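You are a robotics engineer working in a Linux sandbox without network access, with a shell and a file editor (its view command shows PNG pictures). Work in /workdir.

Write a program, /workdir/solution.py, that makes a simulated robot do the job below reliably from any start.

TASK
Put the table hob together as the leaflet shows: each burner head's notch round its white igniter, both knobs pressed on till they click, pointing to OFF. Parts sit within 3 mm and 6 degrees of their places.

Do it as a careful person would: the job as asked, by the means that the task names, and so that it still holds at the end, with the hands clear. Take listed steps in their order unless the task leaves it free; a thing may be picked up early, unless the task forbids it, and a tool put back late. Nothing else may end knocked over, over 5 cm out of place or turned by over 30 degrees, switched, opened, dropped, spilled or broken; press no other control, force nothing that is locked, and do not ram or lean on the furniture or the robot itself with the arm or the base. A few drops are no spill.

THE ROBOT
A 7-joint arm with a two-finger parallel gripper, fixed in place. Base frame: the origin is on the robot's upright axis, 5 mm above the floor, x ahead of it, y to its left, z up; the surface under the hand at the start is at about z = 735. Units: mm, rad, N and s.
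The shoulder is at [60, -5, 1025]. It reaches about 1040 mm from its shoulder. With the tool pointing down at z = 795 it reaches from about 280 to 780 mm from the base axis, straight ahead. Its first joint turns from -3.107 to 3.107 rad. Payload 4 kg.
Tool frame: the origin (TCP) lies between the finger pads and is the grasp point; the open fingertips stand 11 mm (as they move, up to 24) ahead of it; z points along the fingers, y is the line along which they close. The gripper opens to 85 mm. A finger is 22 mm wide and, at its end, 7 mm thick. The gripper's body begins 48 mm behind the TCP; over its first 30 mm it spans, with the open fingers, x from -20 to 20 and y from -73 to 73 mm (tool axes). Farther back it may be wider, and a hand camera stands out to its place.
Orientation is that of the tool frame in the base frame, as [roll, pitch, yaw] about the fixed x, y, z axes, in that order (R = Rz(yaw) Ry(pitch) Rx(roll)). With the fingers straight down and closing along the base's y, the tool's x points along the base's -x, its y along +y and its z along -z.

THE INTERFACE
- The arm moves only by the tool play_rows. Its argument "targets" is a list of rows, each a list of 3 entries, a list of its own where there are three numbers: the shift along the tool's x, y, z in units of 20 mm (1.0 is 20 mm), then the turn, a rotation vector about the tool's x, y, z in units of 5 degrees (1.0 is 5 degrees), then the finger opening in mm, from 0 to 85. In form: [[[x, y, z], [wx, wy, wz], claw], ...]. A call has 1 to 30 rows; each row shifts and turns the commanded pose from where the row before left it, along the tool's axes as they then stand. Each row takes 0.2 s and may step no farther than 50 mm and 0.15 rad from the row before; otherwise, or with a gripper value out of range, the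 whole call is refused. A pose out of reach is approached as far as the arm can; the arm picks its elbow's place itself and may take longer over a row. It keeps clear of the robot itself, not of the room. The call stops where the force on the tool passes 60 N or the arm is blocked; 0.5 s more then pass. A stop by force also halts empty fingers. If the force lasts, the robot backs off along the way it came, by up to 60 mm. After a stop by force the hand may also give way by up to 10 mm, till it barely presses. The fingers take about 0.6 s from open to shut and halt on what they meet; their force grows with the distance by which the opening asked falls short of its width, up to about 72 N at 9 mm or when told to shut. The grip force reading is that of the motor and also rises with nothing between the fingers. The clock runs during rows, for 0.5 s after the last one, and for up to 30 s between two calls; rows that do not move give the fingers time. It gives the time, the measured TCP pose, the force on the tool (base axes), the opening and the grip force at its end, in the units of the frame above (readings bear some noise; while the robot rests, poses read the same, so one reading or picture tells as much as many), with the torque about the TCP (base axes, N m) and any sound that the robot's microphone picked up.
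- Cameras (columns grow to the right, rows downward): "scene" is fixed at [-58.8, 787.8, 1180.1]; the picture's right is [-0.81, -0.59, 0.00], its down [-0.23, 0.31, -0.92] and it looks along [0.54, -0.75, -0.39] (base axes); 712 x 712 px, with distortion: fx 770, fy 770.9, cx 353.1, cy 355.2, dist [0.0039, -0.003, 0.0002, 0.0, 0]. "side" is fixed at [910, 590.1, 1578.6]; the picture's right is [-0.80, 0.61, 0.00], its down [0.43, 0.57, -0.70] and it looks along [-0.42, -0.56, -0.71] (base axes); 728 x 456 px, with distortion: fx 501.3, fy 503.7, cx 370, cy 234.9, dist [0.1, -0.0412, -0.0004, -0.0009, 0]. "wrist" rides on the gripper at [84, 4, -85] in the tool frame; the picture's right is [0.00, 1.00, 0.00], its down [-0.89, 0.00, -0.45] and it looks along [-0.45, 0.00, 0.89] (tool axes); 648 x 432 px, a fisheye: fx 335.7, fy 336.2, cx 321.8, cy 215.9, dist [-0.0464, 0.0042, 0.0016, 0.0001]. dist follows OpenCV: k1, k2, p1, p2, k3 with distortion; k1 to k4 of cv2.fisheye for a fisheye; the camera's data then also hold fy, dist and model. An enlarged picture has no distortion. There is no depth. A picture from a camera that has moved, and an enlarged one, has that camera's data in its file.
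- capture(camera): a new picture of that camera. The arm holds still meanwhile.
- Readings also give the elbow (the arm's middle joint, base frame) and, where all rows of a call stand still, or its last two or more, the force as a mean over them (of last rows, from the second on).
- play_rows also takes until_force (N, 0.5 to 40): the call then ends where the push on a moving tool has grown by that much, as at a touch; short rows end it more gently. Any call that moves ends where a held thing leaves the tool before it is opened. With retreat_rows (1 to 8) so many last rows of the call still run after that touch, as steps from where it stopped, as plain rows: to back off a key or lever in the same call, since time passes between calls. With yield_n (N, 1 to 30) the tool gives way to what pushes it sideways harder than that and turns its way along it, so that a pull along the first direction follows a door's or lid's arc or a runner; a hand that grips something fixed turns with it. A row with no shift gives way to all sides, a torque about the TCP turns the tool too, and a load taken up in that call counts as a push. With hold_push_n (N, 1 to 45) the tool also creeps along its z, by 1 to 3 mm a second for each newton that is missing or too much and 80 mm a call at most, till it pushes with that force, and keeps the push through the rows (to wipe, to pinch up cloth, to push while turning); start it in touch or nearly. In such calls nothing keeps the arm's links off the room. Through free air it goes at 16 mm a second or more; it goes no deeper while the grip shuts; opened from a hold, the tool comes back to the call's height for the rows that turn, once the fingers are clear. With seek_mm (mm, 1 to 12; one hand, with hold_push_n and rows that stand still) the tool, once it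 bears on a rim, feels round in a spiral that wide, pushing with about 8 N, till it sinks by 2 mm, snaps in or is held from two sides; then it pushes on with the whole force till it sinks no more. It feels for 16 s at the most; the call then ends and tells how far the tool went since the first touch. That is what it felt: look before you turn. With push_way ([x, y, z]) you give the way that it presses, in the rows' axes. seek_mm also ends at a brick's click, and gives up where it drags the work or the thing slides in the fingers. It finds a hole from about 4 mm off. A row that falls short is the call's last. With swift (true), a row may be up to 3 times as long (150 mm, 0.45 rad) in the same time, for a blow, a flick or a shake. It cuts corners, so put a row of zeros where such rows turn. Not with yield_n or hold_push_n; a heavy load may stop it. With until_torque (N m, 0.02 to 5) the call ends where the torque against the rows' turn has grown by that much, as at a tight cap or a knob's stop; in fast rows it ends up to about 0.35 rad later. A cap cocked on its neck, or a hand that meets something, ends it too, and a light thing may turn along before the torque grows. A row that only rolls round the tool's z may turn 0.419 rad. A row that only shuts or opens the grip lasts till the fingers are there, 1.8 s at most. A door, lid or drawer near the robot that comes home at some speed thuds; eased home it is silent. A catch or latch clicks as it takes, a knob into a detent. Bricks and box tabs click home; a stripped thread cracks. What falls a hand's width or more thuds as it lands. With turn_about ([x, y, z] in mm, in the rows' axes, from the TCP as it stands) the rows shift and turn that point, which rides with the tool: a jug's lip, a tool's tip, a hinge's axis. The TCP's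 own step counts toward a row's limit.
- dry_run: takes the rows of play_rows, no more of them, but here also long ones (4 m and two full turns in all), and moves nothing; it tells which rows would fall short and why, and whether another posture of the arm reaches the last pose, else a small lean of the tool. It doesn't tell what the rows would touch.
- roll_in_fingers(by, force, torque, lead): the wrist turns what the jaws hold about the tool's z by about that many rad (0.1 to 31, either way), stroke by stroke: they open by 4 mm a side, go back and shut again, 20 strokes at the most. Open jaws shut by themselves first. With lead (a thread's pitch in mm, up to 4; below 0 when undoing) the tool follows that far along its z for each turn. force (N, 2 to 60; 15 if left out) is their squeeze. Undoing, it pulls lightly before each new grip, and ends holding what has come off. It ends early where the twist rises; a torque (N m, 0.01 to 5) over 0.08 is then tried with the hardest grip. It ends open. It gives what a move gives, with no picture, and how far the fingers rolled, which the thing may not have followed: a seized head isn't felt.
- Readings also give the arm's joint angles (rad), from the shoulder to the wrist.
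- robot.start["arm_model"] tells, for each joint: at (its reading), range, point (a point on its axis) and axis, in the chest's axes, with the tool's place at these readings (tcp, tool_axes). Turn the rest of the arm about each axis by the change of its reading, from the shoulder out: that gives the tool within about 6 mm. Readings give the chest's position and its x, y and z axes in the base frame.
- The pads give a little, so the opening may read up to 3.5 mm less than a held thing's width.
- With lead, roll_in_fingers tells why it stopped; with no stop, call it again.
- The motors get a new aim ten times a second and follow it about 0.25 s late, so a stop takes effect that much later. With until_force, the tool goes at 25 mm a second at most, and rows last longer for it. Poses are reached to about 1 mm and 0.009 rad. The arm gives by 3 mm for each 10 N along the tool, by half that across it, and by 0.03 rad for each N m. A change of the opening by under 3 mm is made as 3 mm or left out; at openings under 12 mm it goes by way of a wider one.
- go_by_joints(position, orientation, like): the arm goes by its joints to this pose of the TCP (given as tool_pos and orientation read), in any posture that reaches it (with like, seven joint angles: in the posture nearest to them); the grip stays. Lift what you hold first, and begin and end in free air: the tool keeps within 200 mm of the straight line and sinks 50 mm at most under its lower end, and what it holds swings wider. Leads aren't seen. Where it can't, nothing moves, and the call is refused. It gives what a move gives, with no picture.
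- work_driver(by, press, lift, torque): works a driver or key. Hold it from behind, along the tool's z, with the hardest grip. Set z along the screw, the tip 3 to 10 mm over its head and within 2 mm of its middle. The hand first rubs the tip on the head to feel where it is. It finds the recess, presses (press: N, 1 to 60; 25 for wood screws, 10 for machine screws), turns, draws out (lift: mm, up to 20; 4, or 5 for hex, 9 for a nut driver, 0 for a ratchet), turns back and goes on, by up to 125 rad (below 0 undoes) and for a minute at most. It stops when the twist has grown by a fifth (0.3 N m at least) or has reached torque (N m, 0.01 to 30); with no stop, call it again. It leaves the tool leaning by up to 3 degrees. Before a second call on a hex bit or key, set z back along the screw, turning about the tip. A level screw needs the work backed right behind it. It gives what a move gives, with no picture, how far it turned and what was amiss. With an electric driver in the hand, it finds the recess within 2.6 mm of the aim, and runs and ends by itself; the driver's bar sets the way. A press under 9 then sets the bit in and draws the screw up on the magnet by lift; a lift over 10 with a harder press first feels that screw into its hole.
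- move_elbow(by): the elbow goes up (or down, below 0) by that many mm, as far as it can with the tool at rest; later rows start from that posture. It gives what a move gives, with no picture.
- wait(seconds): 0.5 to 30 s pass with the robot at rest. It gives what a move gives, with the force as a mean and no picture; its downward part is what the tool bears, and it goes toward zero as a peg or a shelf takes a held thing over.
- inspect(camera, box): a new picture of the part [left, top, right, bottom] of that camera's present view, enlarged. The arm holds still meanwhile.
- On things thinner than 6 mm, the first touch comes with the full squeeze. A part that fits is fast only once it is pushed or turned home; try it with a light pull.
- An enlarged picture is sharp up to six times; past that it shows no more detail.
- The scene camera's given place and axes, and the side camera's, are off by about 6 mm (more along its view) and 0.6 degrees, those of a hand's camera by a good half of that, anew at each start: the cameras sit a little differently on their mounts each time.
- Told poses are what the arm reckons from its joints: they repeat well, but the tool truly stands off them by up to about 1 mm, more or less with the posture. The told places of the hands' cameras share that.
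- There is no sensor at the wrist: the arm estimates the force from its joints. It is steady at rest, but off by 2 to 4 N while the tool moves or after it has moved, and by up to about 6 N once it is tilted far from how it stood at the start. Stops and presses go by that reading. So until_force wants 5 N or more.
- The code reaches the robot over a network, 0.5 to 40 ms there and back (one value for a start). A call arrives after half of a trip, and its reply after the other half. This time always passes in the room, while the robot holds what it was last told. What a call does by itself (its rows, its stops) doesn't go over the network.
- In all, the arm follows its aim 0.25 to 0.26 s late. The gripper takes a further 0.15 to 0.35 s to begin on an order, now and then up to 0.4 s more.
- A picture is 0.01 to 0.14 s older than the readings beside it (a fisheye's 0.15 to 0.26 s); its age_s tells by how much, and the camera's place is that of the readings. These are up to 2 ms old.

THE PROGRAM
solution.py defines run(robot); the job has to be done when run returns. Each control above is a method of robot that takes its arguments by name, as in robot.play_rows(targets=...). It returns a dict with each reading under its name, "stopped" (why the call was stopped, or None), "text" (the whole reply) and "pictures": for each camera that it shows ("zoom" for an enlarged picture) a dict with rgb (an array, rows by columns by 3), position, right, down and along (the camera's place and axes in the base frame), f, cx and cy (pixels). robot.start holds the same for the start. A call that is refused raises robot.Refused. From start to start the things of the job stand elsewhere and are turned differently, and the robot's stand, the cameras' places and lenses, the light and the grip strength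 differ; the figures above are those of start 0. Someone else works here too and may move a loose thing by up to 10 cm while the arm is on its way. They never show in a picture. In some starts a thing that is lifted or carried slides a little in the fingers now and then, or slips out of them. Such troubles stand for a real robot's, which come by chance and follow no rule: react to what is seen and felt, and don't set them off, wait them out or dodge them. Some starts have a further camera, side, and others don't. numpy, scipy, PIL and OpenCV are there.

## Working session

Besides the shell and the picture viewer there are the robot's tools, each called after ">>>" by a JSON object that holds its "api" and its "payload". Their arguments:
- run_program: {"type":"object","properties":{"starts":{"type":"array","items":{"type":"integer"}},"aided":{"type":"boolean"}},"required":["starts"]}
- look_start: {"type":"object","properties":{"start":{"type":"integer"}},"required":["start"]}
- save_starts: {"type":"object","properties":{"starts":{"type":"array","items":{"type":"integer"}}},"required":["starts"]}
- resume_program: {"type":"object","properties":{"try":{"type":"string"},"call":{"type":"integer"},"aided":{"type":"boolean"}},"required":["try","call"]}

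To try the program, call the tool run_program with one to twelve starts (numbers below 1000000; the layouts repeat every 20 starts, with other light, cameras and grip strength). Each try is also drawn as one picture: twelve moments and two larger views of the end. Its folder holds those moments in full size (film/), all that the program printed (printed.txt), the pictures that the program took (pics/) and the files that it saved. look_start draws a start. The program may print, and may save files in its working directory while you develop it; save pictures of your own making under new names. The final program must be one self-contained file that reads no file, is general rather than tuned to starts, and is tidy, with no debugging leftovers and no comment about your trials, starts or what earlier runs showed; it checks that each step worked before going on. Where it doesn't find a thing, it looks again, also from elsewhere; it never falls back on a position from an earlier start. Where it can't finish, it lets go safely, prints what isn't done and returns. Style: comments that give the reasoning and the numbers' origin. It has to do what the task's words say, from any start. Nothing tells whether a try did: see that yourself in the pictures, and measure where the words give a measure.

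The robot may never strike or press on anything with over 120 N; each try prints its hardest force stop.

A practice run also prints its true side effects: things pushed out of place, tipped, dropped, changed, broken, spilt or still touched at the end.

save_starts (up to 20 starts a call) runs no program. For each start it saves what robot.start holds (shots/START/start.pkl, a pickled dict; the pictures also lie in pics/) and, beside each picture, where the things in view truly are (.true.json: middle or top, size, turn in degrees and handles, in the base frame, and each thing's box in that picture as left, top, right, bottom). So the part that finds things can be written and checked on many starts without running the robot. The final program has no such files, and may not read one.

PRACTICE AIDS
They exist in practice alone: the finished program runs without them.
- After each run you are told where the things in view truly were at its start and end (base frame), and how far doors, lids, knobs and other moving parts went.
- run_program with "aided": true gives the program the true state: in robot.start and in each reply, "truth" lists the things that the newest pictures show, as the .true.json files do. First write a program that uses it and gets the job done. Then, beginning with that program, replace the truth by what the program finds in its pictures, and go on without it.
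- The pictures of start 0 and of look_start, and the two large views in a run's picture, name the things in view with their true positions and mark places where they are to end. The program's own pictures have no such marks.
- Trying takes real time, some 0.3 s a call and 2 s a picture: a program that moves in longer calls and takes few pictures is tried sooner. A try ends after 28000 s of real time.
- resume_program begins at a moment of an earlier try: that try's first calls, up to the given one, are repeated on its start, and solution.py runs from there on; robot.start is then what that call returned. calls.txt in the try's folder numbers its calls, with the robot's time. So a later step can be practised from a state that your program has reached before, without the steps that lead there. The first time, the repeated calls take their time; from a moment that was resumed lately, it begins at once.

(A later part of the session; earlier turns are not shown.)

```bash
cd /workdir/dev; cat head.py p0_math.py p1_shape.py p2_kit.py
```

```text
"""Puts the table hob together in the leaflet's order.

The wrist camera finds the hob and is calibrated on it. Every part is then found by fitting
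its edges, picked up, measured again in the hand against its seat, lowered by feel and
looked at once more; a part that was moved, slipped or sits badly is fetched again.
"""
from collections import namedtuple
from functools import lru_cache

import cv2
import numpy as np
from numpy.linalg import inv, norm
from scipy.linalg import block_diag
from scipy.spatial import ConvexHull
from scipy.spatial.transform import Rotation

UP = np.array([0.0, 0.0, 1.0])


class Trouble(Exception):
    """A step did not work; the message says what was seen or felt."""


# ---------------------------------------------------------------------------
# Poses are 4 x 4 matrices; lengths are in mm and angles in rad.
# ---------------------------------------------------------------------------

def pose(place=(0, 0, 0), turn=(0, 0, 0)):
    T = np.eye(4)
    T[:3, :3] = cv2.Rodrigues(np.array(turn, float))[0]
    T[:3, 3] = place
    return T


def spin(yaw, place=(0, 0, 0)):
    return pose(place, (0, 0, yaw))


def apply(T, points):
    return np.asarray(points, float) @ T[:3, :3].T + T[:3, 3]


def raised(T, by):
    return pose(UP * by) @ T


def turn_of(T):
    return Rotation.from_matrix(T[:3, :3]).as_rotvec()


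def yaw_of(T):
    return np.arctan2(T[1, 0], T[0, 0])


def tilt_of(T):
    return np.arccos(np.clip(T[2, 2], -1, 1))


def wrap(angle, period=2 * np.pi):
    return (angle + period / 2) % period - period / 2


def unit(v):
    return v / np.maximum(norm(v, axis=-1, keepdims=True), 1e-9)


def dot(a, b):
    return np.sum(a * b, axis=-1)


def hand_down(yaw, pitch=0.0, place=(0, 0, 0)):
    """Fingers down, camera side toward yaw; pitch swings the fingers that way."""
    return spin(yaw, place) @ pose(turn=(np.pi, 0, 0)) @ pose(turn=(0, pitch, 0))
from p0_math import *
#<<<


# ---------------------------------------------------------------------------
# Shapes: the edges that a thing shows and the solids with which it hides others
# ---------------------------------------------------------------------------

class Shape:
    """Edge samples (place, tangent, the two faces' normals, rounding) and solids."""

    def __init__(self, step, period=0.0, black=False):
        self.step = step    # spacing of the samples
        self.period = period    # the turn after which it looks the same; 0 if it is round
        self.black = black      # darker than whatever lies behind it
        self.edges = np.zeros((0, 13))
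        self.tubes = []     # (x, y, inner radius, outer radius, bottom, top)
        self.boxes = []     # (pose of the middle, half sizes)
        self.rings = []     # (radius, height) of the round edges

    @property
    def radius(self):
        return max(r for r, _ in self.rings)

    @property
    def height(self):
        return max([z for _, z in self.rings] + [T[2, 3] + half[2] for T, half in self.boxes])

    def count(self, length):
        return max(2, int(length / self.step))

    def add(self, places, tangent, face_a, face_b, rounding):
        columns = np.broadcast_arrays(places, tangent, face_a, face_b)
        rows = np.column_stack([*columns, np.full(len(places), rounding)])
        self.edges = np.vstack([self.edges, rows])

    def line(self, a, b, face_a=UP, face_b=UP, rounding=0.0):
        a, b = np.array(a, float), np.array(b, float)
        n = self.count(norm(b - a))
        self.add(a + np.outer((np.arange(n) + 0.5) / n, b - a), unit(b - a), face_a, face_b, rounding)

    def outline(self, corners):
        for a, b in zip(corners, corners[1:]):
            self.line(a, b)

    def box(self, low, high, rounding=0.0, at=np.eye(4)):
        half = (np.array(high) - low) / 2
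        T = at @ pose(low + half)
        self.boxes.append((T, half))
        axes, core = T[:3, :3].T, half - rounding
        for i, j, k in ((0, 1, 2), (1, 2, 0), (2, 0, 1)):
            for a, b in ((1, 1), (1, -1), (-1, 1), (-1, -1)):
                middle = T[:3, 3] + a * core[j] * axes[j] + b * core[k] * axes[k]
                self.line(middle - core[i] * axes[i], middle + core[i] * axes[i],
                          a * axes[j], b * axes[k], rounding)

    def lathe(self, profile, x=0.0, y=0.0):
        """A turned body; the profile (r, z[, rounding]) runs out, up and in again."""
        rz = np.array([p[:2] for p in profile], float)
        faces = unit(np.diff(rz, axis=0)[:, ::-1] * [1, -1])
        self.rings.extend(rz[1:-1])
        for corner, a, b in zip(profile[1:-1], faces, faces[1:]):
            rounding = corner[2] if len(corner) > 2 else 0.0
            r, z = corner[:2] - rounding * (a + b) / (1 + a @ b)
            t = np.linspace(0, 2 * np.pi, max(12, self.count(2 * np.pi * r)), endpoint=False)
            out = np.column_stack([np.cos(t), np.sin(t), 0 * t])
            self.add(out * r + [x, y, z], np.cross(UP, out),
                     a[0] * out + a[1] * UP, b[0] * out + b[1] * UP, rounding)
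        walls = [(a, b) for a, b in zip(rz, rz[1:]) if a[1] != b[1]]
        for a, b in walls:
            if a[0] == b[0] and b[1] > a[1]:
                # A cylinder's sides are four upright edges, rounded by its whole radius.
                for quarter in range(4):
                    axes = spin(quarter * np.pi / 2 + 0.1)[:3, :3].T
                    self.line((x, y, a[1]), (x, y, b[1]), axes[0], axes[1], a[0])
        levels = np.unique(rz[:, 1])
        for bottom, top in zip(levels, levels[1:]):
            z = (bottom + top) / 2
            radii = sorted(a[0] + (b[0] - a[0]) * (z - a[1]) / (b[1] - a[1])
                           for a, b in walls if (a[1] - z) * (b[1] - z) < 0)
            self.tubes.append((x, y, radii[0] if len(radii) > 1 else -9.0, radii[-1], bottom, top))

    def hides(self, points, eye, grow):
        """Which points' lines of sight pass through the solids, grown by a margin."""
        sight = eye - points + 1e-6
        hidden = np.zeros(len(points), bool)
        for T, half in self.boxes:
            p, d = (points - T[:3, 3]) @ T[:3, :3], sight @ T[:3, :3]
            a, b = (-half - grow - p) / d, (half + grow - p) / d
            enter, leave = np.minimum(a, b).max(1), np.maximum(a, b).min(1)
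            hidden |= np.maximum(enter, 0) < np.minimum(leave, 1)
        flat = dot(sight[:, :2], sight[:, :2])
        for x, y, inner, outer, bottom, top in self.tubes:
            if top - bottom + 2 * grow <= 0:
                continue
            ends = (np.array([[bottom - grow], [top + grow]]) - points[:, 2]) / sight[:, 2]
            enter, leave = np.maximum(ends.min(0), 0), np.minimum(ends.max(0), 1)
            p = points[:, :2] - (x, y)
            along = dot(p, sight[:, :2])
            t = np.array([np.clip(-along / flat, enter, leave), enter, leave])
            r = np.sqrt(np.abs(dot(p, p) + 2 * along * t + flat * t * t))
            hidden |= (enter < leave) & (r[0] < outer + grow) & (r.max(0) > inner - grow)
        return hidden

    def seen_from(self, eye):
        """The outlines and sharp creases that face the eye: places, outward ways, is outline."""
        place, tangent, a, b, rounding = np.split(self.edges, [3, 6, 9, 12], axis=1)
        sight = unit(eye - place)
        sees_a, sees_b = dot(a, sight) > 0, dot(b, sight) > 0
        shown = (sees_a != sees_b) | (sees_a & (rounding[:, 0] == 0))
        out = unit(np.cross(tangent, sight))
        out[dot(out, a + b) < 0] *= -1
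        place = place + rounding * out
        # The solids have sharp corners, which stand 0.42 radii proud of a rounded edge.
        proud = place + 0.42 * np.minimum(rounding, 4) * out
        shown[shown] = ~self.hides(proud[shown], eye, -0.35)
        return place[shown], out[shown], (sees_a != sees_b)[shown]

    def distance(self, points):
        """From each point to the nearest solid."""
        gaps = [norm(np.maximum(np.abs((points - T[:3, 3]) @ T[:3, :3]) - half, 0), axis=1)
                for T, half in self.boxes]
        for x, y, inner, outer, bottom, top in self.tubes:
            r, z = norm(points[:, :2] - (x, y), axis=1), points[:, 2]
            gaps.append(np.hypot(r - np.clip(r, inner, outer), z - np.clip(z, bottom, top)))
        return np.min(gaps, axis=0)


class Thing:
    """A shape at a pose, enlarged by a scale."""

    def __init__(self, shape, T, scale=1.0):
        self.shape, self.T, self.scale = shape, T, scale

    @property
    def place(self):
        return self.T[:3, 3]

    @property
    def radius(self):
        return self.shape.radius * self.scale

    @property
    def middle(self):
        return self.to_base(UP * self.shape.height / 2)

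    @property
    def points(self):
        return self.to_base(self.shape.edges[:, :3])

    def to_base(self, points):
        return apply(self.T, np.asarray(points, float) * self.scale)

    def to_own(self, points):
        return (points - self.place) @ self.T[:3, :3] / self.scale

    def at(self, T):
        return Thing(self.shape, T, self.scale)

    def changed(self, by):
        """Shifted (0:3) and turned (3:6) in its own axes, and enlarged (6)."""
        return Thing(self.shape, self.T @ pose(by[:3], by[3:6]), self.scale * (1 + by[6]))

    def hides(self, points, eye, grow):
        return self.shape.hides(self.to_own(points), self.to_own(eye), grow)

    def distance(self, points):
        return self.shape.distance(self.to_own(points)) * self.scale


def fingertip(width):
    """How far the tips stand ahead of the TCP: 11 mm open, 24 mm shut, on 57.5 mm links."""
    return np.sqrt(57.5 ** 2 - (width / 2 - 5.5) ** 2) - 33.0


@lru_cache(maxsize=None)
def hand_shape(width):
    """Pads, fingers, links and palm of the gripper, in the tool frame."""
    shape, y, tip = Shape(7.0), width / 2, fingertip(width)
    link = pose((0, 12.7, -76.6), (-np.arcsin((y - 5.5) / 57.5), 0, 0))
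    for side in (np.eye(4), spin(np.pi)):
        shape.box((-11, y, tip - 37.3), (11, y + 7, tip), at=side)
        shape.box((-8, y + 6, tip - 40), (8, y + 13, tip - 6), at=side)
        shape.box((-14, y + 1, tip - 50), (14, y + 30, tip - 31), at=side)
        shape.box((-20, -6, 0), (20, 30, 57.5), at=side @ link)
    shape.box((-38, -62, -140), (38, 62, -68))
    return shape


def open_pads():
    """The open pads' sharp edges: their tips are rounded off, and their backs are covered."""
    shape = Shape(1.0)
    for side in (np.eye(4), spin(np.pi)):
        shape.box((-11, 42.55, -26.3), (11, 49.05, 11), at=side)
    x, y, z = shape.edges[:, :3].T
    shape.edges = shape.edges[(z < 6) & ((x > 10.9) | (np.abs(y) < 42.6))]
    return shape


OPEN_PADS = open_pads()
from p1_shape import *
#<<<


# ---------------------------------------------------------------------------
# The kit. Sizes are measured from close-up pictures and hold for a hob that is
# 360 mm long; the kit's actual scale is measured on the hob.
# The hob's frame lies on its top between the burners, x to the right and y to
# the back. A part's frame lies in its underside, its notch or mark toward y.
# ---------------------------------------------------------------------------

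HOB_HEIGHT = 58.0
BURNER_X = 88.0
SPINDLE_X, SPINDLE_Y = 40.0, -111.0
BOARD = 8.0     # thickness of the boards on which most parts lie


def hob_shape(with_body):
    shape = Shape(2.5)
    for side, igniter in ((-1, 25.2), (1, 19.2)):
        x = side * BURNER_X
        shape.lathe([(0, 0), (31, 0), (31, 6), (29, 8), (9, 8), (9, 21.2), (7.2, 23), (0, 23)], x)
        shape.lathe([(0, 8), (2.45, 8), (2.45, 21.7, 0.8), (0, 21.7)], x, igniter)
        shape.lathe([(0, 0), (7.9, 0), (7.9, 3, 0.6), (3, 3), (3, 15), (2, 16), (0, 16)],
                    side * SPINDLE_X, SPINDLE_Y)
    if with_body:
        shape.step = 8.0
        shape.box((-179, -137.5, -50), (179, 82, 0), 5.0)
    return shape


def dish_shape():
    shape = Shape(3.5)
    shape.lathe([(31.9, 0), (62, 1.9), (62, 14.3), (59.4, 14.3), (59.1, 4.1), (31.9, 2.2), (31.9, 0)])
    return shape


def head_shape(radius):
    shape = Shape(2.0, 2 * np.pi)
    shape.lathe([(9.5, 0), (radius + 0.7, 0), (radius + 0.7, 12), (radius, 12.7), (radius, 19.5),
                 (13.9, 19.5), (13.9, 24.5), (12.4, 26), (9.5, 26), (9.5, 0)])
    x, y = shape.edges[:, :2].T
    shape.edges = shape.edges[(np.abs(x) > 4.75) | (y < radius - 6)]
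    shape.step = 0.7    # densely, since the notch alone tells the head's turn
    shape.outline([(-4.75, radius - 0.5, 19.5), (-4.75, radius - 6, 19.5),
                   (4.75, radius - 6, 19.5), (4.75, radius - 0.5, 19.5)])
    shape.step = 1.5
    for side in (-1, 1):
        shape.line((side * 4.75, radius + 0.25, 0), (side * 4.75, radius + 0.25, 12), (0, 1, 0), (0, 1, 0))
    return shape


def cap_shape(radius):
    shape = Shape(1.5, black=True)
    shape.lathe([(0, 0), (radius, 0), (radius, 8.7), (0, 11.5)])
    return shape


def support_shape():
    shape = Shape(3.5, np.pi / 2, black=True)
    shape.lathe([(64.2, 0), (71.2, 0), (71.2, 11, 0.1), (64.2, 11, 0.1), (64.2, 0), (71.2, 0)])
    for quarter in range(4):
        diagonal = spin((quarter + 0.5) * np.pi / 2)
        shape.box((24.2, -3.7, 45.5), (71.5, 3.7, 57), 1.5, diagonal)
        shape.box((64.4, -3.7, 11), (71.5, 3.7, 47), 1.5, diagonal)
    return shape


def knob_shape():
    shape = Shape(1.5, 2 * np.pi, black=True)
    shape.lathe([(0, 0), (17, 0), (17, 14, 0.6), (0, 14)])
    shape.box((-6, -16.5, 10), (6, 16.5, 25.5), 3.2)
    shape.step = 0.7    # densely, since the white mark alone tells the ridge's ends apart
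    shape.outline([(-1.6, 1, 25.5), (1.6, 1, 25.5), (1.6, 14, 25.5), (-1.6, 14, 25.5), (-1.6, 1, 25.5)])
    return shape


HOB = hob_shape(True)
FITTINGS = hob_shape(False)     # for fine fits: the body's rounded edges show too vaguely
DISH, SUPPORT, KNOB = dish_shape(), support_shape(), knob_shape()
LARGE_HEAD, SMALL_HEAD = head_shape(27.5), head_shape(21.5)
LARGE_CAP, SMALL_CAP = cap_shape(29.0), cap_shape(23.0)

# entry: how far over its seat a part first meets its guide.
# guide: the seat of the part that centres it, if the hob itself doesn't.
Seat = namedtuple("Seat", "name shape place entry guide")


def leaflet_steps():
    """The seats in the leaflet's order: dishes, heads, caps, pan supports, knobs."""
    sides = []
    for side, way, size, head, cap in (("left", -1, "large", LARGE_HEAD, LARGE_CAP),
                                       ("right", 1, "small", SMALL_HEAD, SMALL_CAP)):
        x = way * BURNER_X
        dish = Seat(f"{side} drip dish", DISH, (x, 0, 0), 23, None)
        head = Seat(f"{size} burner head", head, (x, 0, 8), 15, None)
        sides.append([dish, head, Seat(f"{size} burner cap", cap, (x, 0, 27.5), 6.5, head),
                      Seat(f"{side} pan support", SUPPORT, (x, 0, 0), 14, dish),
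                      Seat(f"{side} knob", KNOB, (way * SPINDLE_X, SPINDLE_Y, 3), 13, None)])
    return [seat for pair in zip(*sides) for seat in pair]


SEATS = leaflet_steps()

# tips: where the fingertips' middle goes; yaw: the hand's camera side; cost: against its use.
Grip = namedtuple("Grip", "tips yaw width cost")


def grips_of(shape):
    """The ways to take a part, in its own frame."""
    quarter = np.pi / 2
    all_round = np.arange(24) * np.pi / 12
    if shape is DISH:       # wider than the hand opens, so by its wall
        return [Grip(apply(spin(yaw), (60.5, 0, 6.5)), yaw + side, 5, 0)
                for yaw in all_round for side in (-quarter, quarter)]
    if shape is SUPPORT:    # by an arm's inner end, near the centre of weight and over the cap
        return [Grip(apply(spin(yaw), (37, 0, 42)), yaw + side, 7.4, cost)
                for yaw in all_round[3::6] for side, cost in ((np.pi, 0), (0, 1))]
    if shape is KNOB:       # best by its ridge: that squares it, and the tips bear on its body
        return ([Grip(UP * 15, yaw, 12, 0) for yaw in (-quarter, quarter)]
                + [Grip(UP * 6, yaw, 34, 3) for yaw in all_round])
    if shape in (LARGE_CAP, SMALL_CAP):
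        return [Grip(UP * 1.5, yaw, 2 * shape.radius, 0) for yaw in all_round]
    # A head: no finger may cover the notch, and the camera should see it.
    return [Grip(UP * 4, yaw, 2 * shape.radius, 0.5 - 0.5 * np.sin(yaw))
            for yaw in all_round if abs(np.sin(yaw)) > 0.7]
```

```bash
cd /workdir/dev; cat p3_view.py log.py geo.py ov.py build.py
```

```text
from p2_kit import *
#<<<


# ---------------------------------------------------------------------------
# Pictures, and fitting shapes to their edges
# ---------------------------------------------------------------------------

def camera_pose(picture):
    T = pose(picture["position"])
    axes = np.array([picture["right"], picture["down"], picture["along"]]).T
    T[:3, :3] = Rotation.from_matrix(axes).as_matrix()
    return T


def through_lens(picture, points):
    """Pixels of points given in the camera's frame."""
    x, y, z = np.moveaxis(points, -1, 0)
    if picture.get("model") == "fisheye":
        r = np.maximum(np.hypot(x, y), 1e-9)
        angle = np.arctan2(r, z)
        gain = angle * np.polyval([*picture["dist"][3::-1], 1], angle ** 2) / r
    else:
        # The fixed cameras only give a first bearing, so their slight distortion is left out.
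        gain = 1 / np.maximum(z, 1e-3)
    return np.stack([picture["f"] * x * gain + picture["cx"],
                     picture.get("fy", picture["f"]) * y * gain + picture["cy"]], axis=-1)


def sample(image, pixels):
    return cv2.remap(image, pixels.astype(np.float32), None, cv2.INTER_LINEAR)


class View:
    """A wrist picture with its camera's pose, the hand in it and its edge strengths."""

    def __init__(self, picture, camera, hand):
        self.picture, self.camera, self.hand = picture, camera, hand
        # The root evens out the contrast of edges in shade and in sunlight.
        self.tone = cv2.GaussianBlur(np.sqrt(picture["rgb"].astype(np.float32) + 8), (0, 0), 1.0)
        gx = cv2.Scharr(self.tone, cv2.CV_32F, 1, 0) / 32
        gy = cv2.Scharr(self.tone, cv2.CV_32F, 0, 1) / 32
        self.tensor = np.dstack([dot(gx, gx), dot(gx, gy), dot(gy, gy), self.tone.mean(2)])
        # An edge counts half when it is this strong: well over the camera's grain.
        self.faint = 0.06 + 2.0 * np.sqrt(np.median(self.tensor[..., 0] + self.tensor[..., 2]))

    @property
    def eye(self):
        return self.camera[:3, 3]

    def pixels(self, points):
        return through_lens(self.picture, apply(inv(self.camera), points))

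    def inside(self, pixels):
        height, width = self.tone.shape[:2]
        return np.all((pixels > 3) & (pixels < (width - 4, height - 4)), axis=-1)

    def shows(self, thing):
        return self.inside(self.pixels(thing.points)).mean() > 0.8

    def edges_of(self, thing, others=()):
        """The thing's visible edge samples: own places, pixels, outward normals, is outline."""
        own, out, outline = thing.shape.seen_from(thing.to_own(self.eye))
        points = thing.to_base(own)
        pixels = self.pixels(points)
        tangent = np.cross(unit(points - self.eye), out @ thing.T[:3, :3].T)
        along = unit(self.pixels(points + 0.2 * tangent) - pixels)
        keep = self.inside(pixels)
        if thing.shape is not OPEN_PADS:
            keep &= ~self.hand.hides(points, self.eye, 1.0)
        for other in others:
            keep &= ~other.hides(points, self.eye, -0.35)
        return own[keep], pixels[keep], along[keep, ::-1] * [1, -1], outline[keep]

    def edges_near(self, pixels, normals, dark_inside, reach):
        """Offsets and weights (0 to 1) of the picture's edges along each normal."""
        steps = np.arange(-reach - 1, reach + 2.0)
        g = sample(self.tensor, pixels[:, None] + steps[:, None] * normals[:, None])
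        nx, ny = normals[:, :1], normals[:, 1:]
        across = np.maximum(g[..., 0] * nx * nx + 2 * g[..., 1] * nx * ny + g[..., 2] * ny * ny, 0)
        slope = np.sqrt(across)
        before, here, after = slope[:, :-2], slope[:, 1:-1], slope[:, 2:]
        peak = (here > before) & (here >= after)
        shift = peak * 0.5 * (after - before) / np.maximum(2 * here - before - after, 1e-6)
        # An edge that runs over 22 degrees off the expected way counts for nothing.
        power = np.maximum(across - 6 * (g[..., 0] + g[..., 2] - across), 0)[:, 1:-1]
        # Only a glint can make a black thing lighter than its ground.
        reverse = dark_inside[:, None] & (g[:, 2:, 3] < g[:, :-2, 3])
        return steps[1:-1] + shift, peak * (1 - 0.75 * reverse) * power / (power + self.faint ** 2)


class Match:
    """The picture edges of one view that lie near a thing's expected edges."""

    def __init__(self, view, thing, others, blur):
        self.view, self.thing = view, thing
        self.own, self.pixels, self.normals, outline = view.edges_of(thing, others)
        if len(self.own):
            depth = apply(inv(view.camera), thing.to_base(self.own))[:, 2].mean()
            self.per_mm = view.picture["f"] / max(depth, 40)
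            self.blur = max(blur * self.per_mm, 0.9)
            self.offsets, self.weights = view.edges_near(
                self.pixels, self.normals, outline & thing.shape.black, np.ceil(3 * self.blur))

    def moved(self, by):
        """How far each sample moves along its normal as thing (0:7) and camera (7:13) change."""
        thing = self.thing if self.thing.shape is OPEN_PADS else self.thing.changed(by)
        points = apply(inv(self.view.camera @ pose(by[7:10], by[10:])), thing.to_base(self.own))
        return dot(through_lens(self.view.picture, points) - self.pixels, self.normals)

    def pull(self, moved):
        """For each sample: the offset of the edges that draw it, and how strongly (0 to 1)."""
        w = self.weights * np.exp(-0.5 * ((self.offsets - moved[:, None]) / self.blur) ** 2)
        return dot(w * w, self.offsets) / (dot(w, w) + 1e-12), w.max(1)


def matches_of(thing, views, others, blur):
    found = [Match(view, thing, others, blur) for view in views]
    return [match for match in found if len(match.own)]


def agreement(thing, views, others=(), blur=0.35):
    """The share (0 to 1) of the thing's visible edges that the pictures bear out."""
    pulls = [m.pull(np.zeros(len(m.own)))[1] for m in matches_of(thing, views, others, blur)]
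    return sum(p.sum() for p in pulls) / max(sum(len(p) for p in pulls), 40)


def fit(thing, views, freedoms, blurs, others=(), camera_spread=np.zeros(6)):
    """Draws a thing onto the pictures' edges, from coarse blurs (mm) to fine ones.

    Each row of freedoms is a way in which it may be off (see Thing.changed), as long as is
    likely. camera_spread frees the camera's seat too: the open pads then count as well, since
    they tie the camera to the fingers, and the views are corrected.
    """
    basis = block_diag(freedoms, np.diag(camera_spread))
    basis = basis[basis.any(axis=1)]
    total = np.zeros(len(basis))
    for blur in blurs:
        matches = matches_of(thing, views, others, blur)
        if camera_spread.any():
            for view in views:
                matches += matches_of(Thing(OPEN_PADS, view.hand.T), [view], (), blur)
        slopes = [np.column_stack([m.moved(1e-3 * by) for by in basis]) * 1e3 for m in matches]
        x = np.zeros(len(basis))
        for _ in range(8):
            A, b = np.eye(len(basis)), -total
            for match, J in zip(matches, slopes):
                target, w = match.pull(J @ x)
                # Neighbouring samples err alike, so each is trusted less than its blur says.
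                w = w / (2 * match.blur) ** 2
                A, b = A + J.T @ (J * w[:, None]), b + J.T @ (w * target)
            x = np.linalg.solve(A, b)
        total, step = total + x, x @ basis
        thing = thing.changed(step)
        for view in views:
            view.camera = view.camera @ pose(step[7:10], step[10:])
    return thing


def loose(side=0.0, height=0.0, tilt=0.0, yaw=0.0, scale=0.0):
    return np.diag([side, side, height, tilt, tilt, yaw, scale])


def plane_grid(middle, half, step):
    """Points of a level square; rows run along the base's y, columns along its x."""
    ticks = np.arange(-half, half + step / 2, step)
    x, y = np.meshgrid(ticks, ticks)
    return np.dstack([x, y, 0 * x]) + middle
#<<<


# ===== development logging (not part of the final program) =====
import time, traceback, pickle
np.set_printoptions(suppress=True, precision=1, linewidth=220)
_run = run; _F = None; _S = dict(truth=[], n=0, ims=[], views=[])
def L(*a): print(*a, file=_F, flush=True)
_NAMES = {DISH: 'drip dish', SUPPORT: 'pan support', KNOB: 'hob knob', LARGE_HEAD: 'large burner head', SMALL_HEAD: 'small burner head', LARGE_CAP: 'large burner cap', SMALL_CAP: 'small burner cap', HOB: 'table hob', FITTINGS: 'table hob'}
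def _d(A, B): return np.r_[(inv(B) @ A)[:3, 3], np.degrees(turn_of(inv(B) @ A))]
def _vs(th):
    ts = [t for t in _S['truth'] if t['name'] == _NAMES[th.shape]]
    o = f'{_NAMES[th.shape]} {th.middle} y{np.degrees(yaw_of(th.T)):.0f} t{np.degrees(tilt_of(th.T)):.1f}'
    if ts:
        t = min(ts, key=lambda t: norm(th.middle - t['centre'])); o += f" | err {th.middle - t['centre']} y{t['yaw']} t{t['tilt']}"
    return o
def _draw(v, th, others, txt):
    im = cv2.resize(v.picture['rgb'][:, :, ::-1], (480, 480), interpolation=cv2.INTER_AREA); k = 480 / np.array(v.tone.shape[1::-1])
    m = Match(v, th, others, 0.35)
    if len(m.own):
        for p, q in zip(m.pixels, m.pull(np.zeros(len(m.own)))[1]):
            cv2.circle(im, tuple(int(a) for a in np.round(((p + .5) * k - .5) * 8)), 7, (0, 255, 0) if q > .4 else (0, 0, 255), -1, cv2.LINE_AA, 3)
    n = len(_S['ims']); _S['ims'].append(1); cv2.putText(im, f'{n} {txt}', (3, 15), 0, .5, (255, 0, 255), 1); cv2.imwrite(f'ov{n:03d}.jpg', im); return n
_agreement = agreement
def agreement(thing, views, others=(), blur=0.35):
    import sys
    a = _agreement(thing, views, others, blur); f = sys._getframe(1)
    while f.f_code.co_name[0] == '<' and f.f_code.co_name != '<lambda>': f = f.f_back
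    who = f.f_code.co_name
    if who not in ('<lambda>', 'scan'):
        quiet = who in ('locate', 'refresh') and a > .5 and views[0].picture['f'] < 800 or who == 'locate_hob' and a > .5
        if not quiet: L(f'  see[{who}] ov{_draw(views[-1], thing, others, f"{who} {a:.2f}")} v{views[-1].n} a={a:.2f}', _vs(thing))
    return a
def _wrap(cls, name, post=None, pre=None):
    f = getattr(cls, name)
    def g(self, *a, **k):
        if pre: pre(self, *a, **k)
        r = f(self, *a, **k)
        if post: post(self, r, *a, **k)
        return r
    setattr(cls, name, g)
def _look(self, v, *a, **k):
    v.n = len(_S['views']); p = dict(v.picture, rgb=cv2.imencode('.jpg', v.picture['rgb'], [1, 97])[1], tool=self.T.copy(), width=self.width, cal=self.mount_error, truth=_S['truth']); _S['views'].append(p)
_wrap(Arm, 'look', _look)
_wrap(Arm, 'go', lambda s, r, goal, step=40, within=3, **k: (s.off(goal) > within) and L('    off', _d(s.T, goal), s.angles if s.off(goal) > 5 else ''))
_wrap(Table, 'add', lambda s, r, th: L('  add', _vs(th)))
_wrap(Job, 'fit_part', pre=lambda s, seat: L(f'== {seat.name} call {_S["n"]} t={time.time() - _S["t0"]:.0f}'))
def _plan(s, r, part, seat):
    A = part.T @ r.hold; B = s.table.seat_pose(seat) @ spin(r.turn) @ r.hold
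    L(f'  plan w{r.width:.0f} pitch {np.degrees(np.pi - tilt_of(r.hold)):.0f} roll {s.arm.posture(A)[6]:.1f} {s.arm.posture(B)[6]:.1f} strain {s.arm.strain(A):.1f} {s.arm.strain(B):.1f} crowd {s.crowding(A, r.width, part):.1f} {s.crowding(B, r.width, part):.1f}')
_wrap(Job, 'plan', _plan)
_wrap(Job, 'in_hand', lambda s, r, shape, plan: L('  slid(part frame)', _d(plan.hold @ inv(r.hold), np.eye(4))))
def _chk(s, r, seat, *a, **k):
    if seat in s.table.fitted: L('  seated', seat.name, _d(s.table.fitted[seat].T, s.table.hob.T @ pose(np.array(seat.place) * s.scale)))
_wrap(Table, 'sits_well', lambda s, r, part, seat: L('  seated', r, seat.name, _d(part.T, s.seat_pose(seat))))
_wrap(Table, 'follow_hob', lambda s, r, guess, *a: L('  hob moved', r, _d(s.hob.T, guess)))
_wrap(Job, 'lower', lambda s, r, goal: L('  lowered', _d(s.arm.T, goal)))
def run(robot):
    global _F
    _F = open('log.txt', 'w'); _S['t0'] = time.time()
    def mk(nm, f):
        def g(**k):
            r = f(**k); _S['n'] += 1
            if nm in ('inspect', 'capture'): _S['truth'] = r.get('truth', [])
            else:
                extra = {a: b for a, b in r.items() if a not in robot.start and a not in ('truth', 'mean force') and 'joints allow' not in a}
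                tw = abs(r['joint angles'][2]) > 1
                if tw != _S.get('tw', False) or nm == 'go_by_joints': L(f'    #{_S["n"]} {nm} twist', r['joint angles'], r['tool_pos'])
                _S['tw'] = tw
                opts = {a: b for a, b in k.items() if a != 'targets'}
                w = abs(r['width'] - _S.get('w', 85)) > .6; _S['w'] = r['width']
                if r['stopped'] or extra or w or (nm == 'play_rows' and opts) or norm(r['ft_force']) > 7:
                    L(f'    #{_S["n"]} {nm} {opts} z={r["tool_pos"][2]} F={r["ft_force"]} w={r["width"]} g={r["finger_force"]}', r['stopped'] or '', extra or '')
                if r['stopped'] or 'seek_mm' in opts: L('      TEXT', [l for l in r['text'].split('\n') if l.split(':')[0] not in r][:4].__repr__()[:500])
            return r
        return g
    for nm in ('inspect', 'capture', 'play_rows', 'wait', 'go_by_joints', 'move_elbow'): setattr(robot, nm, mk(nm, getattr(robot, nm)))
    import builtins
    globals()['print'] = lambda *a, **k: (builtins.print(*a, **k), k or builtins.print('!!', *a, file=_F))
    try: _run(robot)
    except Exception: print(traceback.format_exc())
    pickle.dump(_S['views'], open('v.pkl', 'wb')); L('end', time.time() - _S['t0'])
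"""dev: fit arbitrary parameters (dimensions included)"""
from p3_view import *
import pickle
np.set_printoptions(suppress=True,precision=2,linewidth=200)
def mkview(p,cal=np.eye(4)):
    v=View(p,camera_pose(p)@cal,Thing(hand_shape(p['width']),p['tool'])); v.told=camera_pose(p); return v
class FShape(Shape):
    memo=None
    def count(s,l):
        i=FShape.i; FShape.i+=1
        if i>=len(FShape.memo): FShape.memo.append(Shape.count(s,l))
        return FShape.memo[i]
def allpts(th,eye):
    place,tangent,a,b,r=np.split(th.shape.edges,[3,6,9,12],axis=1)
    out=unit(np.cross(tangent,unit(th.to_own(eye)-place))); out*=np.sign(dot(out,a+b))[:,None]
    return place+r*out
def gfit(model,P,sig,blurs):
    """model(P)-> list of (view,camera,thing)"""
    FShape.memo=[]
    def M(P): FShape.i=0; return model(P)
    keys=[k for k in P if sig.get(k,0)>0]; P=dict(P); P0=dict(P); S=np.array([sig[k] for k in keys])
    for blur in blurs:
        L=M(P); ms=[];idx=[]
        for v,c,th in L:
            v.camera=c; m=Match(v,th,(),blur); ms.append(m)
            A=allpts(th,v.eye); d={tuple(np.round(a,6)):i for i,a in enumerate(A)}
            idx.append([d[tuple(np.round(a,6))] for a in m.own])
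        J=[np.zeros((len(m.own),len(keys))) for m in ms]
        for j,k in enumerate(keys):
            Q=dict(P);Q[k]+=1e-3*S[j]
            for i,(v,c,th) in enumerate(M(Q)):
                if len(idx[i]): J[i][:,j]=dot(through_lens(v.picture,apply(inv(c),th.to_base(allpts(th,v.eye)[idx[i]])))-ms[i].pixels,ms[i].normals).clip(-1,1)/1e-3
        x=np.zeros(len(keys)); x0=np.array([P[k]-P0[k] for k in keys])/S
        for it in range(10):
            A=np.eye(len(keys));b=-x0
            for m,j in zip(ms,J):
                if not len(m.own): continue
                t,w=m.pull(j@x); w=w/(m.blur*1.5)**2; A=A+j.T@(j*w[:,None]); b=b+j.T@(w*t)
            x=np.linalg.solve(A,b)
        for j,k in enumerate(keys): P[k]+=x[j]*S[j]
    L=M(P)
    for v,c,th in L: v.camera=c
    return P,L
def draw(v,things,size=480,others=()):
    im=cv2.resize(v.picture['rgb'][:,:,::-1],(size,size),interpolation=cv2.INTER_AREA if size<648 else cv2.INTER_CUBIC);k=size/648
    for th in things:
        m=Match(v,th,others,0.35)
        if not len(m.own): continue
        w=m.pull(np.zeros(len(m.own)))[1]
        for p,q in zip(m.pixels,w): cv2.circle(im,tuple(int(a) for a in np.round(((p+.5)*k-.5)*8)),7,(0,255,0) if q>.4 else (0,0,255),-1,cv2.LINE_AA,3)
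    return im
def sheet(ims,n,name):
    ims=list(ims)+[ims[0]*0]*(-len(ims)%n)
    cv2.imwrite('/workdir/pics/'+name,np.vstack([np.hstack(ims[i:i+n]) for i in range(0,len(ims),n)]))
def P6(P,n): return pose([P[n+a] for a in 'xyz'],[P[n+a] for a in 'uvw'])
def add6(P,sig,n,t,r):
    for a in 'xyz': P[n+a]=0.;sig[n+a]=t
    for a in 'uvw': P[n+a]=0.;sig[n+a]=r
import glob
def load(d):
    o=pickle.load(open(d+'/views.pkl','rb'))
    for k,p in o.items():
        if isinstance(p,dict) and 'rgb' in p and p['rgb'].ndim<3: p['rgb']=cv2.imdecode(p['rgb'],1)
    return o
def loadv(d):
    P=pickle.load(open(glob.glob('/workdir/runs/'+d)[-1]+'/v.pkl','rb'))
    def get(n,cal=None):
        p=dict(P[n]); p['rgb']=cv2.imdecode(p['rgb'],1); return mkview(p,p['cal'] if cal is None else cal)
    return get
import sys,cv2,glob,numpy as np
d=glob.glob('/workdir/runs/'+sys.argv[1])[-1]
ims=[cv2.imread(f'{d}/ov{int(n):03d}.jpg') for n in sys.argv[2:]]; n=min(4,len(ims)) if len(ims)!=6 else 3
ims+=[ims[0]*0]*(-len(ims)%n)
cv2.imwrite('/workdir/pics/o.jpg',np.vstack([np.hstack(ims[i:i+n]) for i in range(0,len(ims),n)]))
import sys
out=open('/workdir/dev/head.py').read() if len(sys.argv)>1 and 'p6_job.py' in sys.argv else ''
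for f in ['p0_math.py','p1_shape.py','p2_kit.py','p3_view.py','p4_find.py','p5_arm.py']+sys.argv[1:]:
    s=open('/workdir/dev/'+f).read()
    out+=s.split('#<<<\n')[-1]
open('/workdir/solution.py','w').write(out)
compile(out,'s','exec')
```

```bash
cd /workdir/runs; ls; for s in 1 2 4 5; do echo "=== $s"; grep -n -B12 -A3 '!!' 010_start$s*/log.txt | cut -c1-200 | head -60; done
```

```text
002_start0
003_start0
004_start16
005_start24
006_start12
006_start20
006_start21
006_start22
006_start23
006_start25
006_start26
006_start27
006_start28
006_start29
006_start30
006_start31
007_start13
007_start18
007_start34
007_start35
007_start36
007_start37
007_start39
008_start36
009_start0
010_start0
010_start1
010_start2
010_start3
010_start4
010_start5
=== 1
113-    #226 play_rows {} z=838.9 F=[0.6, 0.2, 2.8] w=61.9 g=0.2  
114-  see[follow_hob] ov35 v59 a=0.67 table hob [515.1 268.6 814.3] y-45 t0.0 | err [13.1 13.6 31.3] y-45.0 t0
115-  hob moved True [ 0.1  0.1 -0.2 -0.  -0.  -0. ]
116-  see[check] ov36 v59 a=0.75 small burner head [581.3 202.3 824.9] y-45 t0.3 | err [-0.7  0.3 -0.1] y-44.0 t0
117-  seated True small burner head [-0.6 -0.1  0.5  0.2 -0.2  0. ]
118-== large burner cap call 230 t=426
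119-  see[locate] ov37 v61 a=0.81 large burner cap [298.4 430.9 752.6] y-0 t0.8 | err [-0.6 -0.1 -1.4] y-143.0 t0
120-  add large burner cap [298.4 430.9 752.6] y-0 t0.8 | err [-0.6 -0.1 -1.4] y-143.0 t0
121-  plan w62 pitch 0 roll 0.5 -0.7 strain 0.0 0.0 crowd 0.0 0.2
122-    #237 play_rows {} z=923.8 F=[0.4, 0.4, 2.1] w=76.0 g=0.0  
123-  see[pick] ov38 v61 a=0.80 large burner cap [298.4 430.9 752.5] y0 t2.0 | err [83.4 22.9 -1.5] y-145.0 t0
124-  see[pick] ov39 v62 a=0.01 large burner cap [298.4 430.9 752.5] y0 t2.0 | err [83.4 22.9 -1.5] y-145.0 t0
125:!! large burner cap: the part is no longer where it was
126-    #242 play_rows {} z=791.7 F=[-1.4, 1.7, 2.9] w=85.1 g=0.0  
127-== large burner cap call 243 t=441
128-  add large burner cap [213.6 408.3 750.4] y-0 t4.4 | err [-1.4  0.3 -3.6] y-145.0 t0
--
170-  see[follow_hob] ov54 v80 a=0.69 table hob [515.1 268.8 814.2] y-45 t0.0 | err [13.1 13.8 31.2] y-45.0 t0
171-  hob moved True [ 0.1  1.1 -0.4 -0.   0.  -0.2]
172-    #327 play_rows {'until_force': 15} z=869.3 F=[-0.4, 1.4, -0.1] w=49.2 g=68.8  
173-  see[in_hand] ov55 v81 a=0.79 small burner cap [581.6 202.2 852.3] y-45 t0.2 | err [-0.4  0.2 -0.7] y154.0 t0
174-  slid(part frame) [-0.2 -0.3  0.1 -0.   0.1 -0. ]
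175-    #334 play_rows {'until_force': 9} z=854.9 F=[-0.8, 2.5, 5.0] w=49.2 g=68.6  
176-  lowered [-0.2 -0.2 -1.4  0.1  0.1 -0.1]
177-    #336 play_rows {} z=854.9 F=[-0.1, 2.8, 1.9] w=63.6 g=0.2  
178-  see[follow_hob] ov56 v83 a=0.66 table hob [514.9 268.8 814.2] y-45 t0.0 | err [12.9 13.8 31.2] y-45.0 t0
179-  hob moved True [-0.1 -0.2  0.  -0.  -0.   0.1]
180-  see[check] ov57 v83 a=0.62 small burner cap [581.6 202.5 835.5] y-45 t12.1 | err [-0.4 -0.5 -2.5] y154.0 t0
181-  seated False small burner cap [-1.3 -0.1 -0.4 -2.8 11.8  0. ]
182:!! small burner cap: the part does not sit right
183-    #341 play_rows {} z=913.1 F=[1.2, 0.7, 0.7] w=77.5 g=0.1  
184-== small burner cap call 342 t=559
185:!! small burner cap: the part was not found
186-    #395 play_rows {} z=1031.2 F=[-1.8, 1.2, 0.9] w=85.1 g=0.1  
187-== small burner cap call 396 t=609
188:!! small burner cap: the part was not found
189-== small burner cap call 448 t=662
190:!! small burner cap: the part was not found
191-end 713.7136669158936
=== 2
137-  hob moved True [-0.3 -0.5  0.  -0.   0.  -0.2]
138-    #275 play_rows {'until_force': 15} z=869.8 F=[0.0, 0.1, -1.1] w=56.4 g=48.6  
139-  see[in_hand] ov43 v67 a=0.86 large burner cap [386.5 391.7 853.1] y-8 t0.0 | err [-0.5  0.7 -0.9] y146.0 t0
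140-  slid(part frame) [ 0.2 -0.3 -0.2  0.1 -0.   0. ]
141-    off [-0.9 -0.1  0.1  0.   0.1  0. ] 
142-    #286 play_rows {'until_force': 9} z=855.9 F=[-0.4, -0.8, 3.1] w=56.4 g=48.9  
143-  lowered [ 0.6 -0.1 -1.2  0.   0.1  0. ]
144-    #288 play_rows {} z=855.9 F=[-0.1, 0.2, -0.8] w=71.6 g=0.0  
145-  see[follow_hob] ov44 v69 a=0.62 table hob [439.1 322.  817.9] y-53 t0.0 | err [13.1 11.  27.9] y-53.0 t0
146-  hob moved True [ 0.3 -0.2  0.1 -0.  -0.   0. ]
147-  see[check] ov45 v69 a=0.83 large burner cap [386.1 392.8 839.2] y-53 t0.2 | err [-0.9  0.8 -0.8] y147.0 t0
148-  seated False large burner cap [-1.6  0.8  1.3 -0.1  0.2  0. ]
149:!! large burner cap: the part does not sit right
150-    #293 play_rows {} z=913.5 F=[0.4, 1.8, -0.5] w=85.1 g=0.1  
151-== large burner cap call 294 t=539
152-  add small burner cap [518.1  21.4 761.4] y0 t3.7 | err [1.1 0.4 0.4] y-3.0 t14
153:!! large burner cap: the part was not found
154-== large burner cap call 350 t=602
155:!! large burner cap: the part was not found
156-== large burner cap call 404 t=659
157:!! large burner cap: the part was not found
158-end 717.56880235672
=== 4
15-    #46 go_by_joints twist [0.576, 0.239, -0.005, 1.408, 0.002, 1.293, 0.019] [456.6, 261.3, 1106.4]
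16-  see[locate] ov0 v21 a=0.95 drip dish [117.5 498.5 757.9] y-0 t0.2 | err [ 0.5 -0.5  0.9] y30.0 t0
17-  add drip dish [117.5 498.5 757.9] y-0 t0.2 | err [ 0.5 -0.5  0.9] y30.0 t0
18-  plan w5 pitch 0 roll -0.0 -0.2 strain 0.0 0.0 crowd 0.0 3.1
19-    #53 play_rows {} z=925.4 F=[0.4, -0.7, 0.0] w=18.8 g=0.0  
20-  see[pick] ov1 v21 a=0.92 drip dish [117.4 498.5 758. ] y0 t0.1 | err [ 0.4 -0.5  1. ] y30.0 t0
21-  see[pick] ov2 v22 a=0.83 drip dish [117.4 498.5 758. ] y0 t0.1 | err [ 0.4 -0.5  1. ] y30.0 t0
22-    #60 play_rows {'until_force': 10} z=781.2 F=[-0.1, -0.4, 1.6] w=18.8 g=0.1  
23-    #62 play_rows {} z=781.6 F=[-0.4, -0.8, 1.5] w=3.1 g=38.9  
24-  see[in_hand] ov3 v23 a=0.81 drip dish [118.5 498.5 780.8] y0 t0.9 | err [-0.5 -0.5 -0.2] y30.0 t1
25-  slid(part frame) [ 0.9 -0.6 -1.4 -0.5 -0.4  0. ]
26-  see[in_hand] ov4 v24 a=0.33 drip dish [449.5 380.2 875.1] y-47 t1.4 | err [0.5 1.2 7.1] y-17.0 t5
27:!! left drip dish: the part does not show in the hand as it was taken
28-    #73 play_rows {} z=951.8 F=[0.1, -1.3, 0.6] w=0.0 g=34.8  
29-    #74 play_rows {} z=952.0 F=[0.9, -1.6, 0.4] w=0.0 g=35.6 stopped in row 1: the held thing left the tool; the commanded pose is now the measured one {'stopped in row 1': 'the held thing left the
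30-      TEXT []
31:!! Traceback (most recent call last):
32-  File "solution.py", line 1244, in run
33-    self.fit_part(seat)
34-    ~~~~~~~~~~~~~^^^^^^
=== 5
45-== right drip dish call 121 t=236
46-  see[locate] ov9 v37 a=0.84 drip dish [ 658.9 -191.   760.7] y-0 t0.4 | err [ 0.9  0.  -0.3] y34.0 t0
47-  add drip dish [ 658.9 -191.   760.7] y-0 t0.4 | err [ 0.9  0.  -0.3] y34.0 t0
48-  plan w5 pitch 0 roll 0.5 -0.2 strain 0.0 0.0 crowd 0.0 3.3
49-  see[pick] ov10 v37 a=0.83 drip dish [ 658.8 -190.9  760.7] y-0 t0.2 | err [ 0.8  0.1 -0.3] y34.0 t0
50-  see[pick] ov11 v38 a=0.59 drip dish [ 658.8 -190.9  760.7] y-0 t0.2 | err [ 0.8  0.1 -0.3] y34.0 t0
51-    #137 play_rows {'until_force': 10} z=784.2 F=[0.5, -0.2, -0.3] w=18.7 g=0.0  
52-    #139 play_rows {} z=785.1 F=[0.2, -0.4, -0.3] w=4.1 g=62.9  
53-  see[in_hand] ov12 v39 a=0.61 drip dish [ 660.4 -189.9  784.3] y0 t0.3 | err [ 0.4  0.1 -0.7] y36.0 t0
54-  slid(part frame) [ 1.1  1.  -1.4  0.1 -0.1  0.2]
55-    #144 play_rows {} z=874.4 F=[-0.4, -0.3, -0.6] w=0.0 g=53.9 stopped in row 2: the held thing left the tool; the commanded pose is now the measured one {'stopped in row 2': 'the held thing left 
56-      TEXT []
57:!! right drip dish: the arm was stopped (stopped in row 2: the held thing left the tool; the commanded pose is now the measured one)
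58-    #145 play_rows {} z=874.3 F=[-0.3, -0.5, -0.8] w=13.9 g=0.2  
59-== right drip dish call 146 t=271
60-  add drip dish [ 653.7 -169.6  762.4] y0 t1.4 | err [0.7 0.4 1.4] y40.0 t0
--
141-    #280 play_rows {} z=837.2 F=[0.2, -2.0, 0.4] w=58.8 g=0.0  
142-  see[follow_hob] ov39 v70 a=0.60 table hob [472.  231.  814.7] y-46 t0.0 | err [13.  13.  28.7] y-46.0 t0
143-  hob moved True [-0.1  0.2 -0.1 -0.   0.  -0. ]
144-  see[check] ov40 v70 a=0.67 small burner head [534.2 167.6 824.7] y-46 t0.2 | err [ 0.2  0.6 -0.3] y-45.0 t0
145-  seated True small burner head [ 0.5  0.5  0.5  0.2 -0.   0.2]
146-== large burner cap call 284 t=512
147-  see[locate] ov41 v72 a=0.73 large burner cap [294.5 417.8 757.3] y-0 t8.1 | err [-0.5 -0.2 -1.7] y-2.0 t0
148-  add large burner cap [294.5 417.8 757.3] y-0 t8.1 | err [-0.5 -0.2 -1.7] y-2.0 t0
149-  plan w58 pitch 0 roll -0.4 0.1 strain 0.0 0.0 crowd 0.0 0.3
150-    #290 play_rows {} z=928.1 F=[0.3, -1.3, -0.9] w=72.8 g=0.0  
151-  see[pick] ov42 v72 a=0.71 large burner cap [294.4 418.  757.9] y0 t6.1 | err [-59.6 -80.   -1.1] y-1.0 t0
152-  see[pick] ov43 v73 a=0.04 large burner cap [294.4 418.  757.9] y0 t6.1 | err [-59.6 -80.   -1.1] y-1.0 t0
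153:!! large burner cap: the part is no longer where it was
154-    #295 play_rows {} z=795.9 F=[0.8, -0.7, 0.3] w=84.7 g=0.0  
155-== large burner cap call 296 t=528
156-    #298 play_rows twist [0.147, 0.257, -1.07, 1.834, 0.33, 0.901, -0.278] [280.7, 369.9, 1023.1]
--
318-  see[in_hand] ov96 v142 a=0.83 hob knob [420.8 124.5 841.6] y-46 t0.4 | err [0.8 1.5 2.6] y-46.0 t3
319-  slid(part frame) [ 0.  -0.3 -0.7  0.1  0.  -0. ]
320-    #635 play_rows {'until_force': 9} z=851.3 F=[-2.0, -0.5, 1.5] w=11.9 g=49.2 stopped in row 9: the force on the tool changed by as much as was asked; the commanded pose now lies on the row's li
321-      TEXT []
322-  lowered [-0.2  0.3 -2.9 -0.2  0.2 -0. ]
323-    #637 play_rows {'hold_push_n': 44, 'push_way': [-0.03199453894628008, -0.0015918375477753845, 0.999486776066015]} z=849.2 F=[-10.4, -4.6, 44.4] w=11.9 g=49.0  {'heard': 'snap'}
324-    #638 play_rows {'hold_push_n': 3, 'push_way': [-0.03199453894628008, -0.0015918375477753845, 0.999486776066015]} z=849.2 F=[-1.2, 0.3, 1.4] w=11.9 g=49.6  
325-    #639 play_rows {} z=849.3 F=[-2.6, -0.7, 0.7] w=25.5 g=0.0  
326-  see[follow_hob] ov97 v144 a=0.56 table hob [471.5 231.5 816.2] y-46 t0.0 | err [12.5 13.5 30.2] y-46.0 t0
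327-  hob moved True [-0.7 -0.4 -0.  -0.   0.  -0.7]
328-  see[check] ov98 v144 a=0.64 hob knob [420.2 124.3 819.7] y-46 t0.6 | err [ 0.2  0.3 -0.3] y-46.0 t0
329-  seated False right knob [ 2.   0.1 -0.8 -0.5  0.   0.7]
330:!! right knob: the part does not sit right
331-    #644 play_rows {} z=908.5 F=[-1.2, -0.2, -1.3] w=39.4 g=0.1  
332-== right knob call 645 t=971
333:!! right knob: the part was not found
334-    #699 play_rows {} z=1044.4 F=[-0.8, 0.2, 0.1] w=53.7 g=0.1  
335-== right knob call 700 t=1039
336:!! right knob: the part was not found
337-    #754 play_rows {} z=1044.3 F=[-1.2, -0.3, 0.9] w=67.7 g=0.2  
338-== right knob call 755 t=1112
339:!! right knob: the part was not found
340-    #809 play_rows {} z=1044.6 F=[-0.7, 0.0, 0.3] w=81.6 g=0.0  
341-end 1195.948519229889
```

```bash
cd /workdir/runs; grep -h -E 'seated|hob moved' 010_start*/log.txt | cut -c1-200 | grep seated; echo; grep -h -E 'slid' 010_start*/log.txt | awk '{print}' | python3 -c "
import sys,re,numpy as np
for l in sys.stdin:
    v=np.array(re.findall(r'-?\d+\.?\d*',l),float)
    if np.abs(v).max()>2.2: print(l.strip())
"; cd ../dev; python3 ov.py '010_start4' 3 4; cp ../pics/o.jpg ../pics/o1.jpg;  python3 ov.py '010_start1' 56 57; cp ../pics/o.jpg ../pics/o2.jpg; python3 ov.py '010_start5' 97 98; cp ../pics/o.jpg ../pics/o3.jpg; python3 -c "
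import cv2,numpy as np
cv2.imwrite('/workdir/pics/o.jpg',np.vstack([cv2.imread(f'/workdir/pics/o{i}.jpg') for i in (1,2,3)]))"
```

```text
  seated True left drip dish [-0.2  0.1  0.5 -0.2 -0.   0. ]
  seated True right drip dish [ 0.3 -0.1  0.4 -0.2 -0.  -0. ]
  seated True large burner head [ 0.2 -0.2 -0.   0.1  0.   0.2]
  seated True small burner head [ 0.   0.4  0.3  0.1 -0.1 -0.2]
  seated True large burner cap [ 0.9  0.5  0.  -0.1  0.   0. ]
  seated True small burner cap [ 0.4 -0.1  0.2  0.1 -0.1 -0. ]
  seated True left pan support [-1.1 -0.7  0.3 -0.   0.   0.2]
  seated True right pan support [ 0.7  0.7 -0.7  0.  -0.1 -0.3]
  seated True left knob [ 0.2 -0.2  1.2  0.6 -0.2  0.1]
  seated True right knob [ 0.6  0.4  0.7  0.7 -0.2  0.2]
  seated True left drip dish [ 0.4 -0.4  0.7 -0.1  0.1  0. ]
  seated True right drip dish [ 0.4  0.4  0.5 -0.1  0.1 -0. ]
  seated True large burner head [-0.4 -0.2 -0.  -0.1  0.2  0.1]
  seated True small burner head [-0.6 -0.1  0.5  0.2 -0.2  0. ]
  seated True large burner cap [-1.  -0.4  0.6 -0.  -0.  -0. ]
  seated False small burner cap [-1.3 -0.1 -0.4 -2.8 11.8  0. ]
  seated True left drip dish [ 0.5  0.5  0.5 -0.1 -0.  -0. ]
  seated True right drip dish [ 0.2  0.8  0.5  0.  -0.   0. ]
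  seated True large burner head [-0.7  0.5  0.6  0.1  0.1  0.1]
  seated True small burner head [-0.2  0.6  0.4 -0.  -0.2  0.2]
  seated False large burner cap [-1.6  0.8  1.3 -0.1  0.2  0. ]
  seated True left drip dish [-0.6 -1.   0.4 -0.2 -0.1  0. ]
  seated True right drip dish [-0.3 -0.   0.6 -0.1 -0.1  0. ]
  seated True large burner head [ 0.4 -0.5  0.1 -0.2 -0.1  0. ]
  seated True small burner head [-0.4  0.4  0.2  0.  -0.1 -0.2]
  seated True large burner cap [ 1.1 -0.2  0.9  0.1 -0.1  0. ]
  seated True small burner cap [0.2 1.3 0.4 0.3 0.  0. ]
  seated True left pan support [ 0.2 -0.8 -0.4  0.2 -0.   0.1]
  seated True right pan support [-0.8  0.6 -0.8  0.1 -0.2  0. ]
  seated True left knob [-0.5 -0.   0.1 -0.7 -0.1 -0.5]
  seated True right knob [ 1.   0.4  0.3 -0.6 -0.   0.2]
  seated True left drip dish [-0.6  0.5  0.9 -0.2  0.   0. ]
  seated True right drip dish [-0.  -0.4  0.6 -0.1  0.1 -0. ]
  seated True large burner head [-0.   0.7  0.6  0.2  0.2  0.2]
  seated True small burner head [ 0.5  0.5  0.5  0.2 -0.   0.2]
  seated True large burner cap [-0.2  0.9  0.6 -0.3  0.1 -0. ]
  seated True small burner cap [-0.1  1.   0.5 -0.3 -0.3  0. ]
  seated True left pan support [-0.1  0.5 -0.7  0.2  0.  -0.1]
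  seated True right pan support [-0.4 -0.3 -1.8 -0.  -0.1  0.1]
  seated True left knob [ 0.4 -0.2 -0.8 -0.5  0.1  0.1]
  seated False right knob [ 2.   0.1 -0.8 -0.5  0.   0.7]

slid(part frame) [-0.   0.1 -3.6  2.4  1.5  0.5]
slid(part frame) [ 0.2  0.  -2.6  0.4 -0.4  0. ]
slid(part frame) [-2.9  0.2 -0.6  0.6 -0.2 -0.5]
slid(part frame) [-0.5 -0.6 -1.3 -0.1  0.4  2.7]
slid(part frame) [ 1.6  0.6 -2.7  0.5 -2.1 -0.1]
slid(part frame) [-0.1  1.2 -2.6  1.1 -0.5 -0. ]
slid(part frame) [ 0.2  0.2 -3.6  1.7  0.  -0. ]
slid(part frame) [-1.7 -2.2 -2.8 -2.8  2.6  0. ]
```

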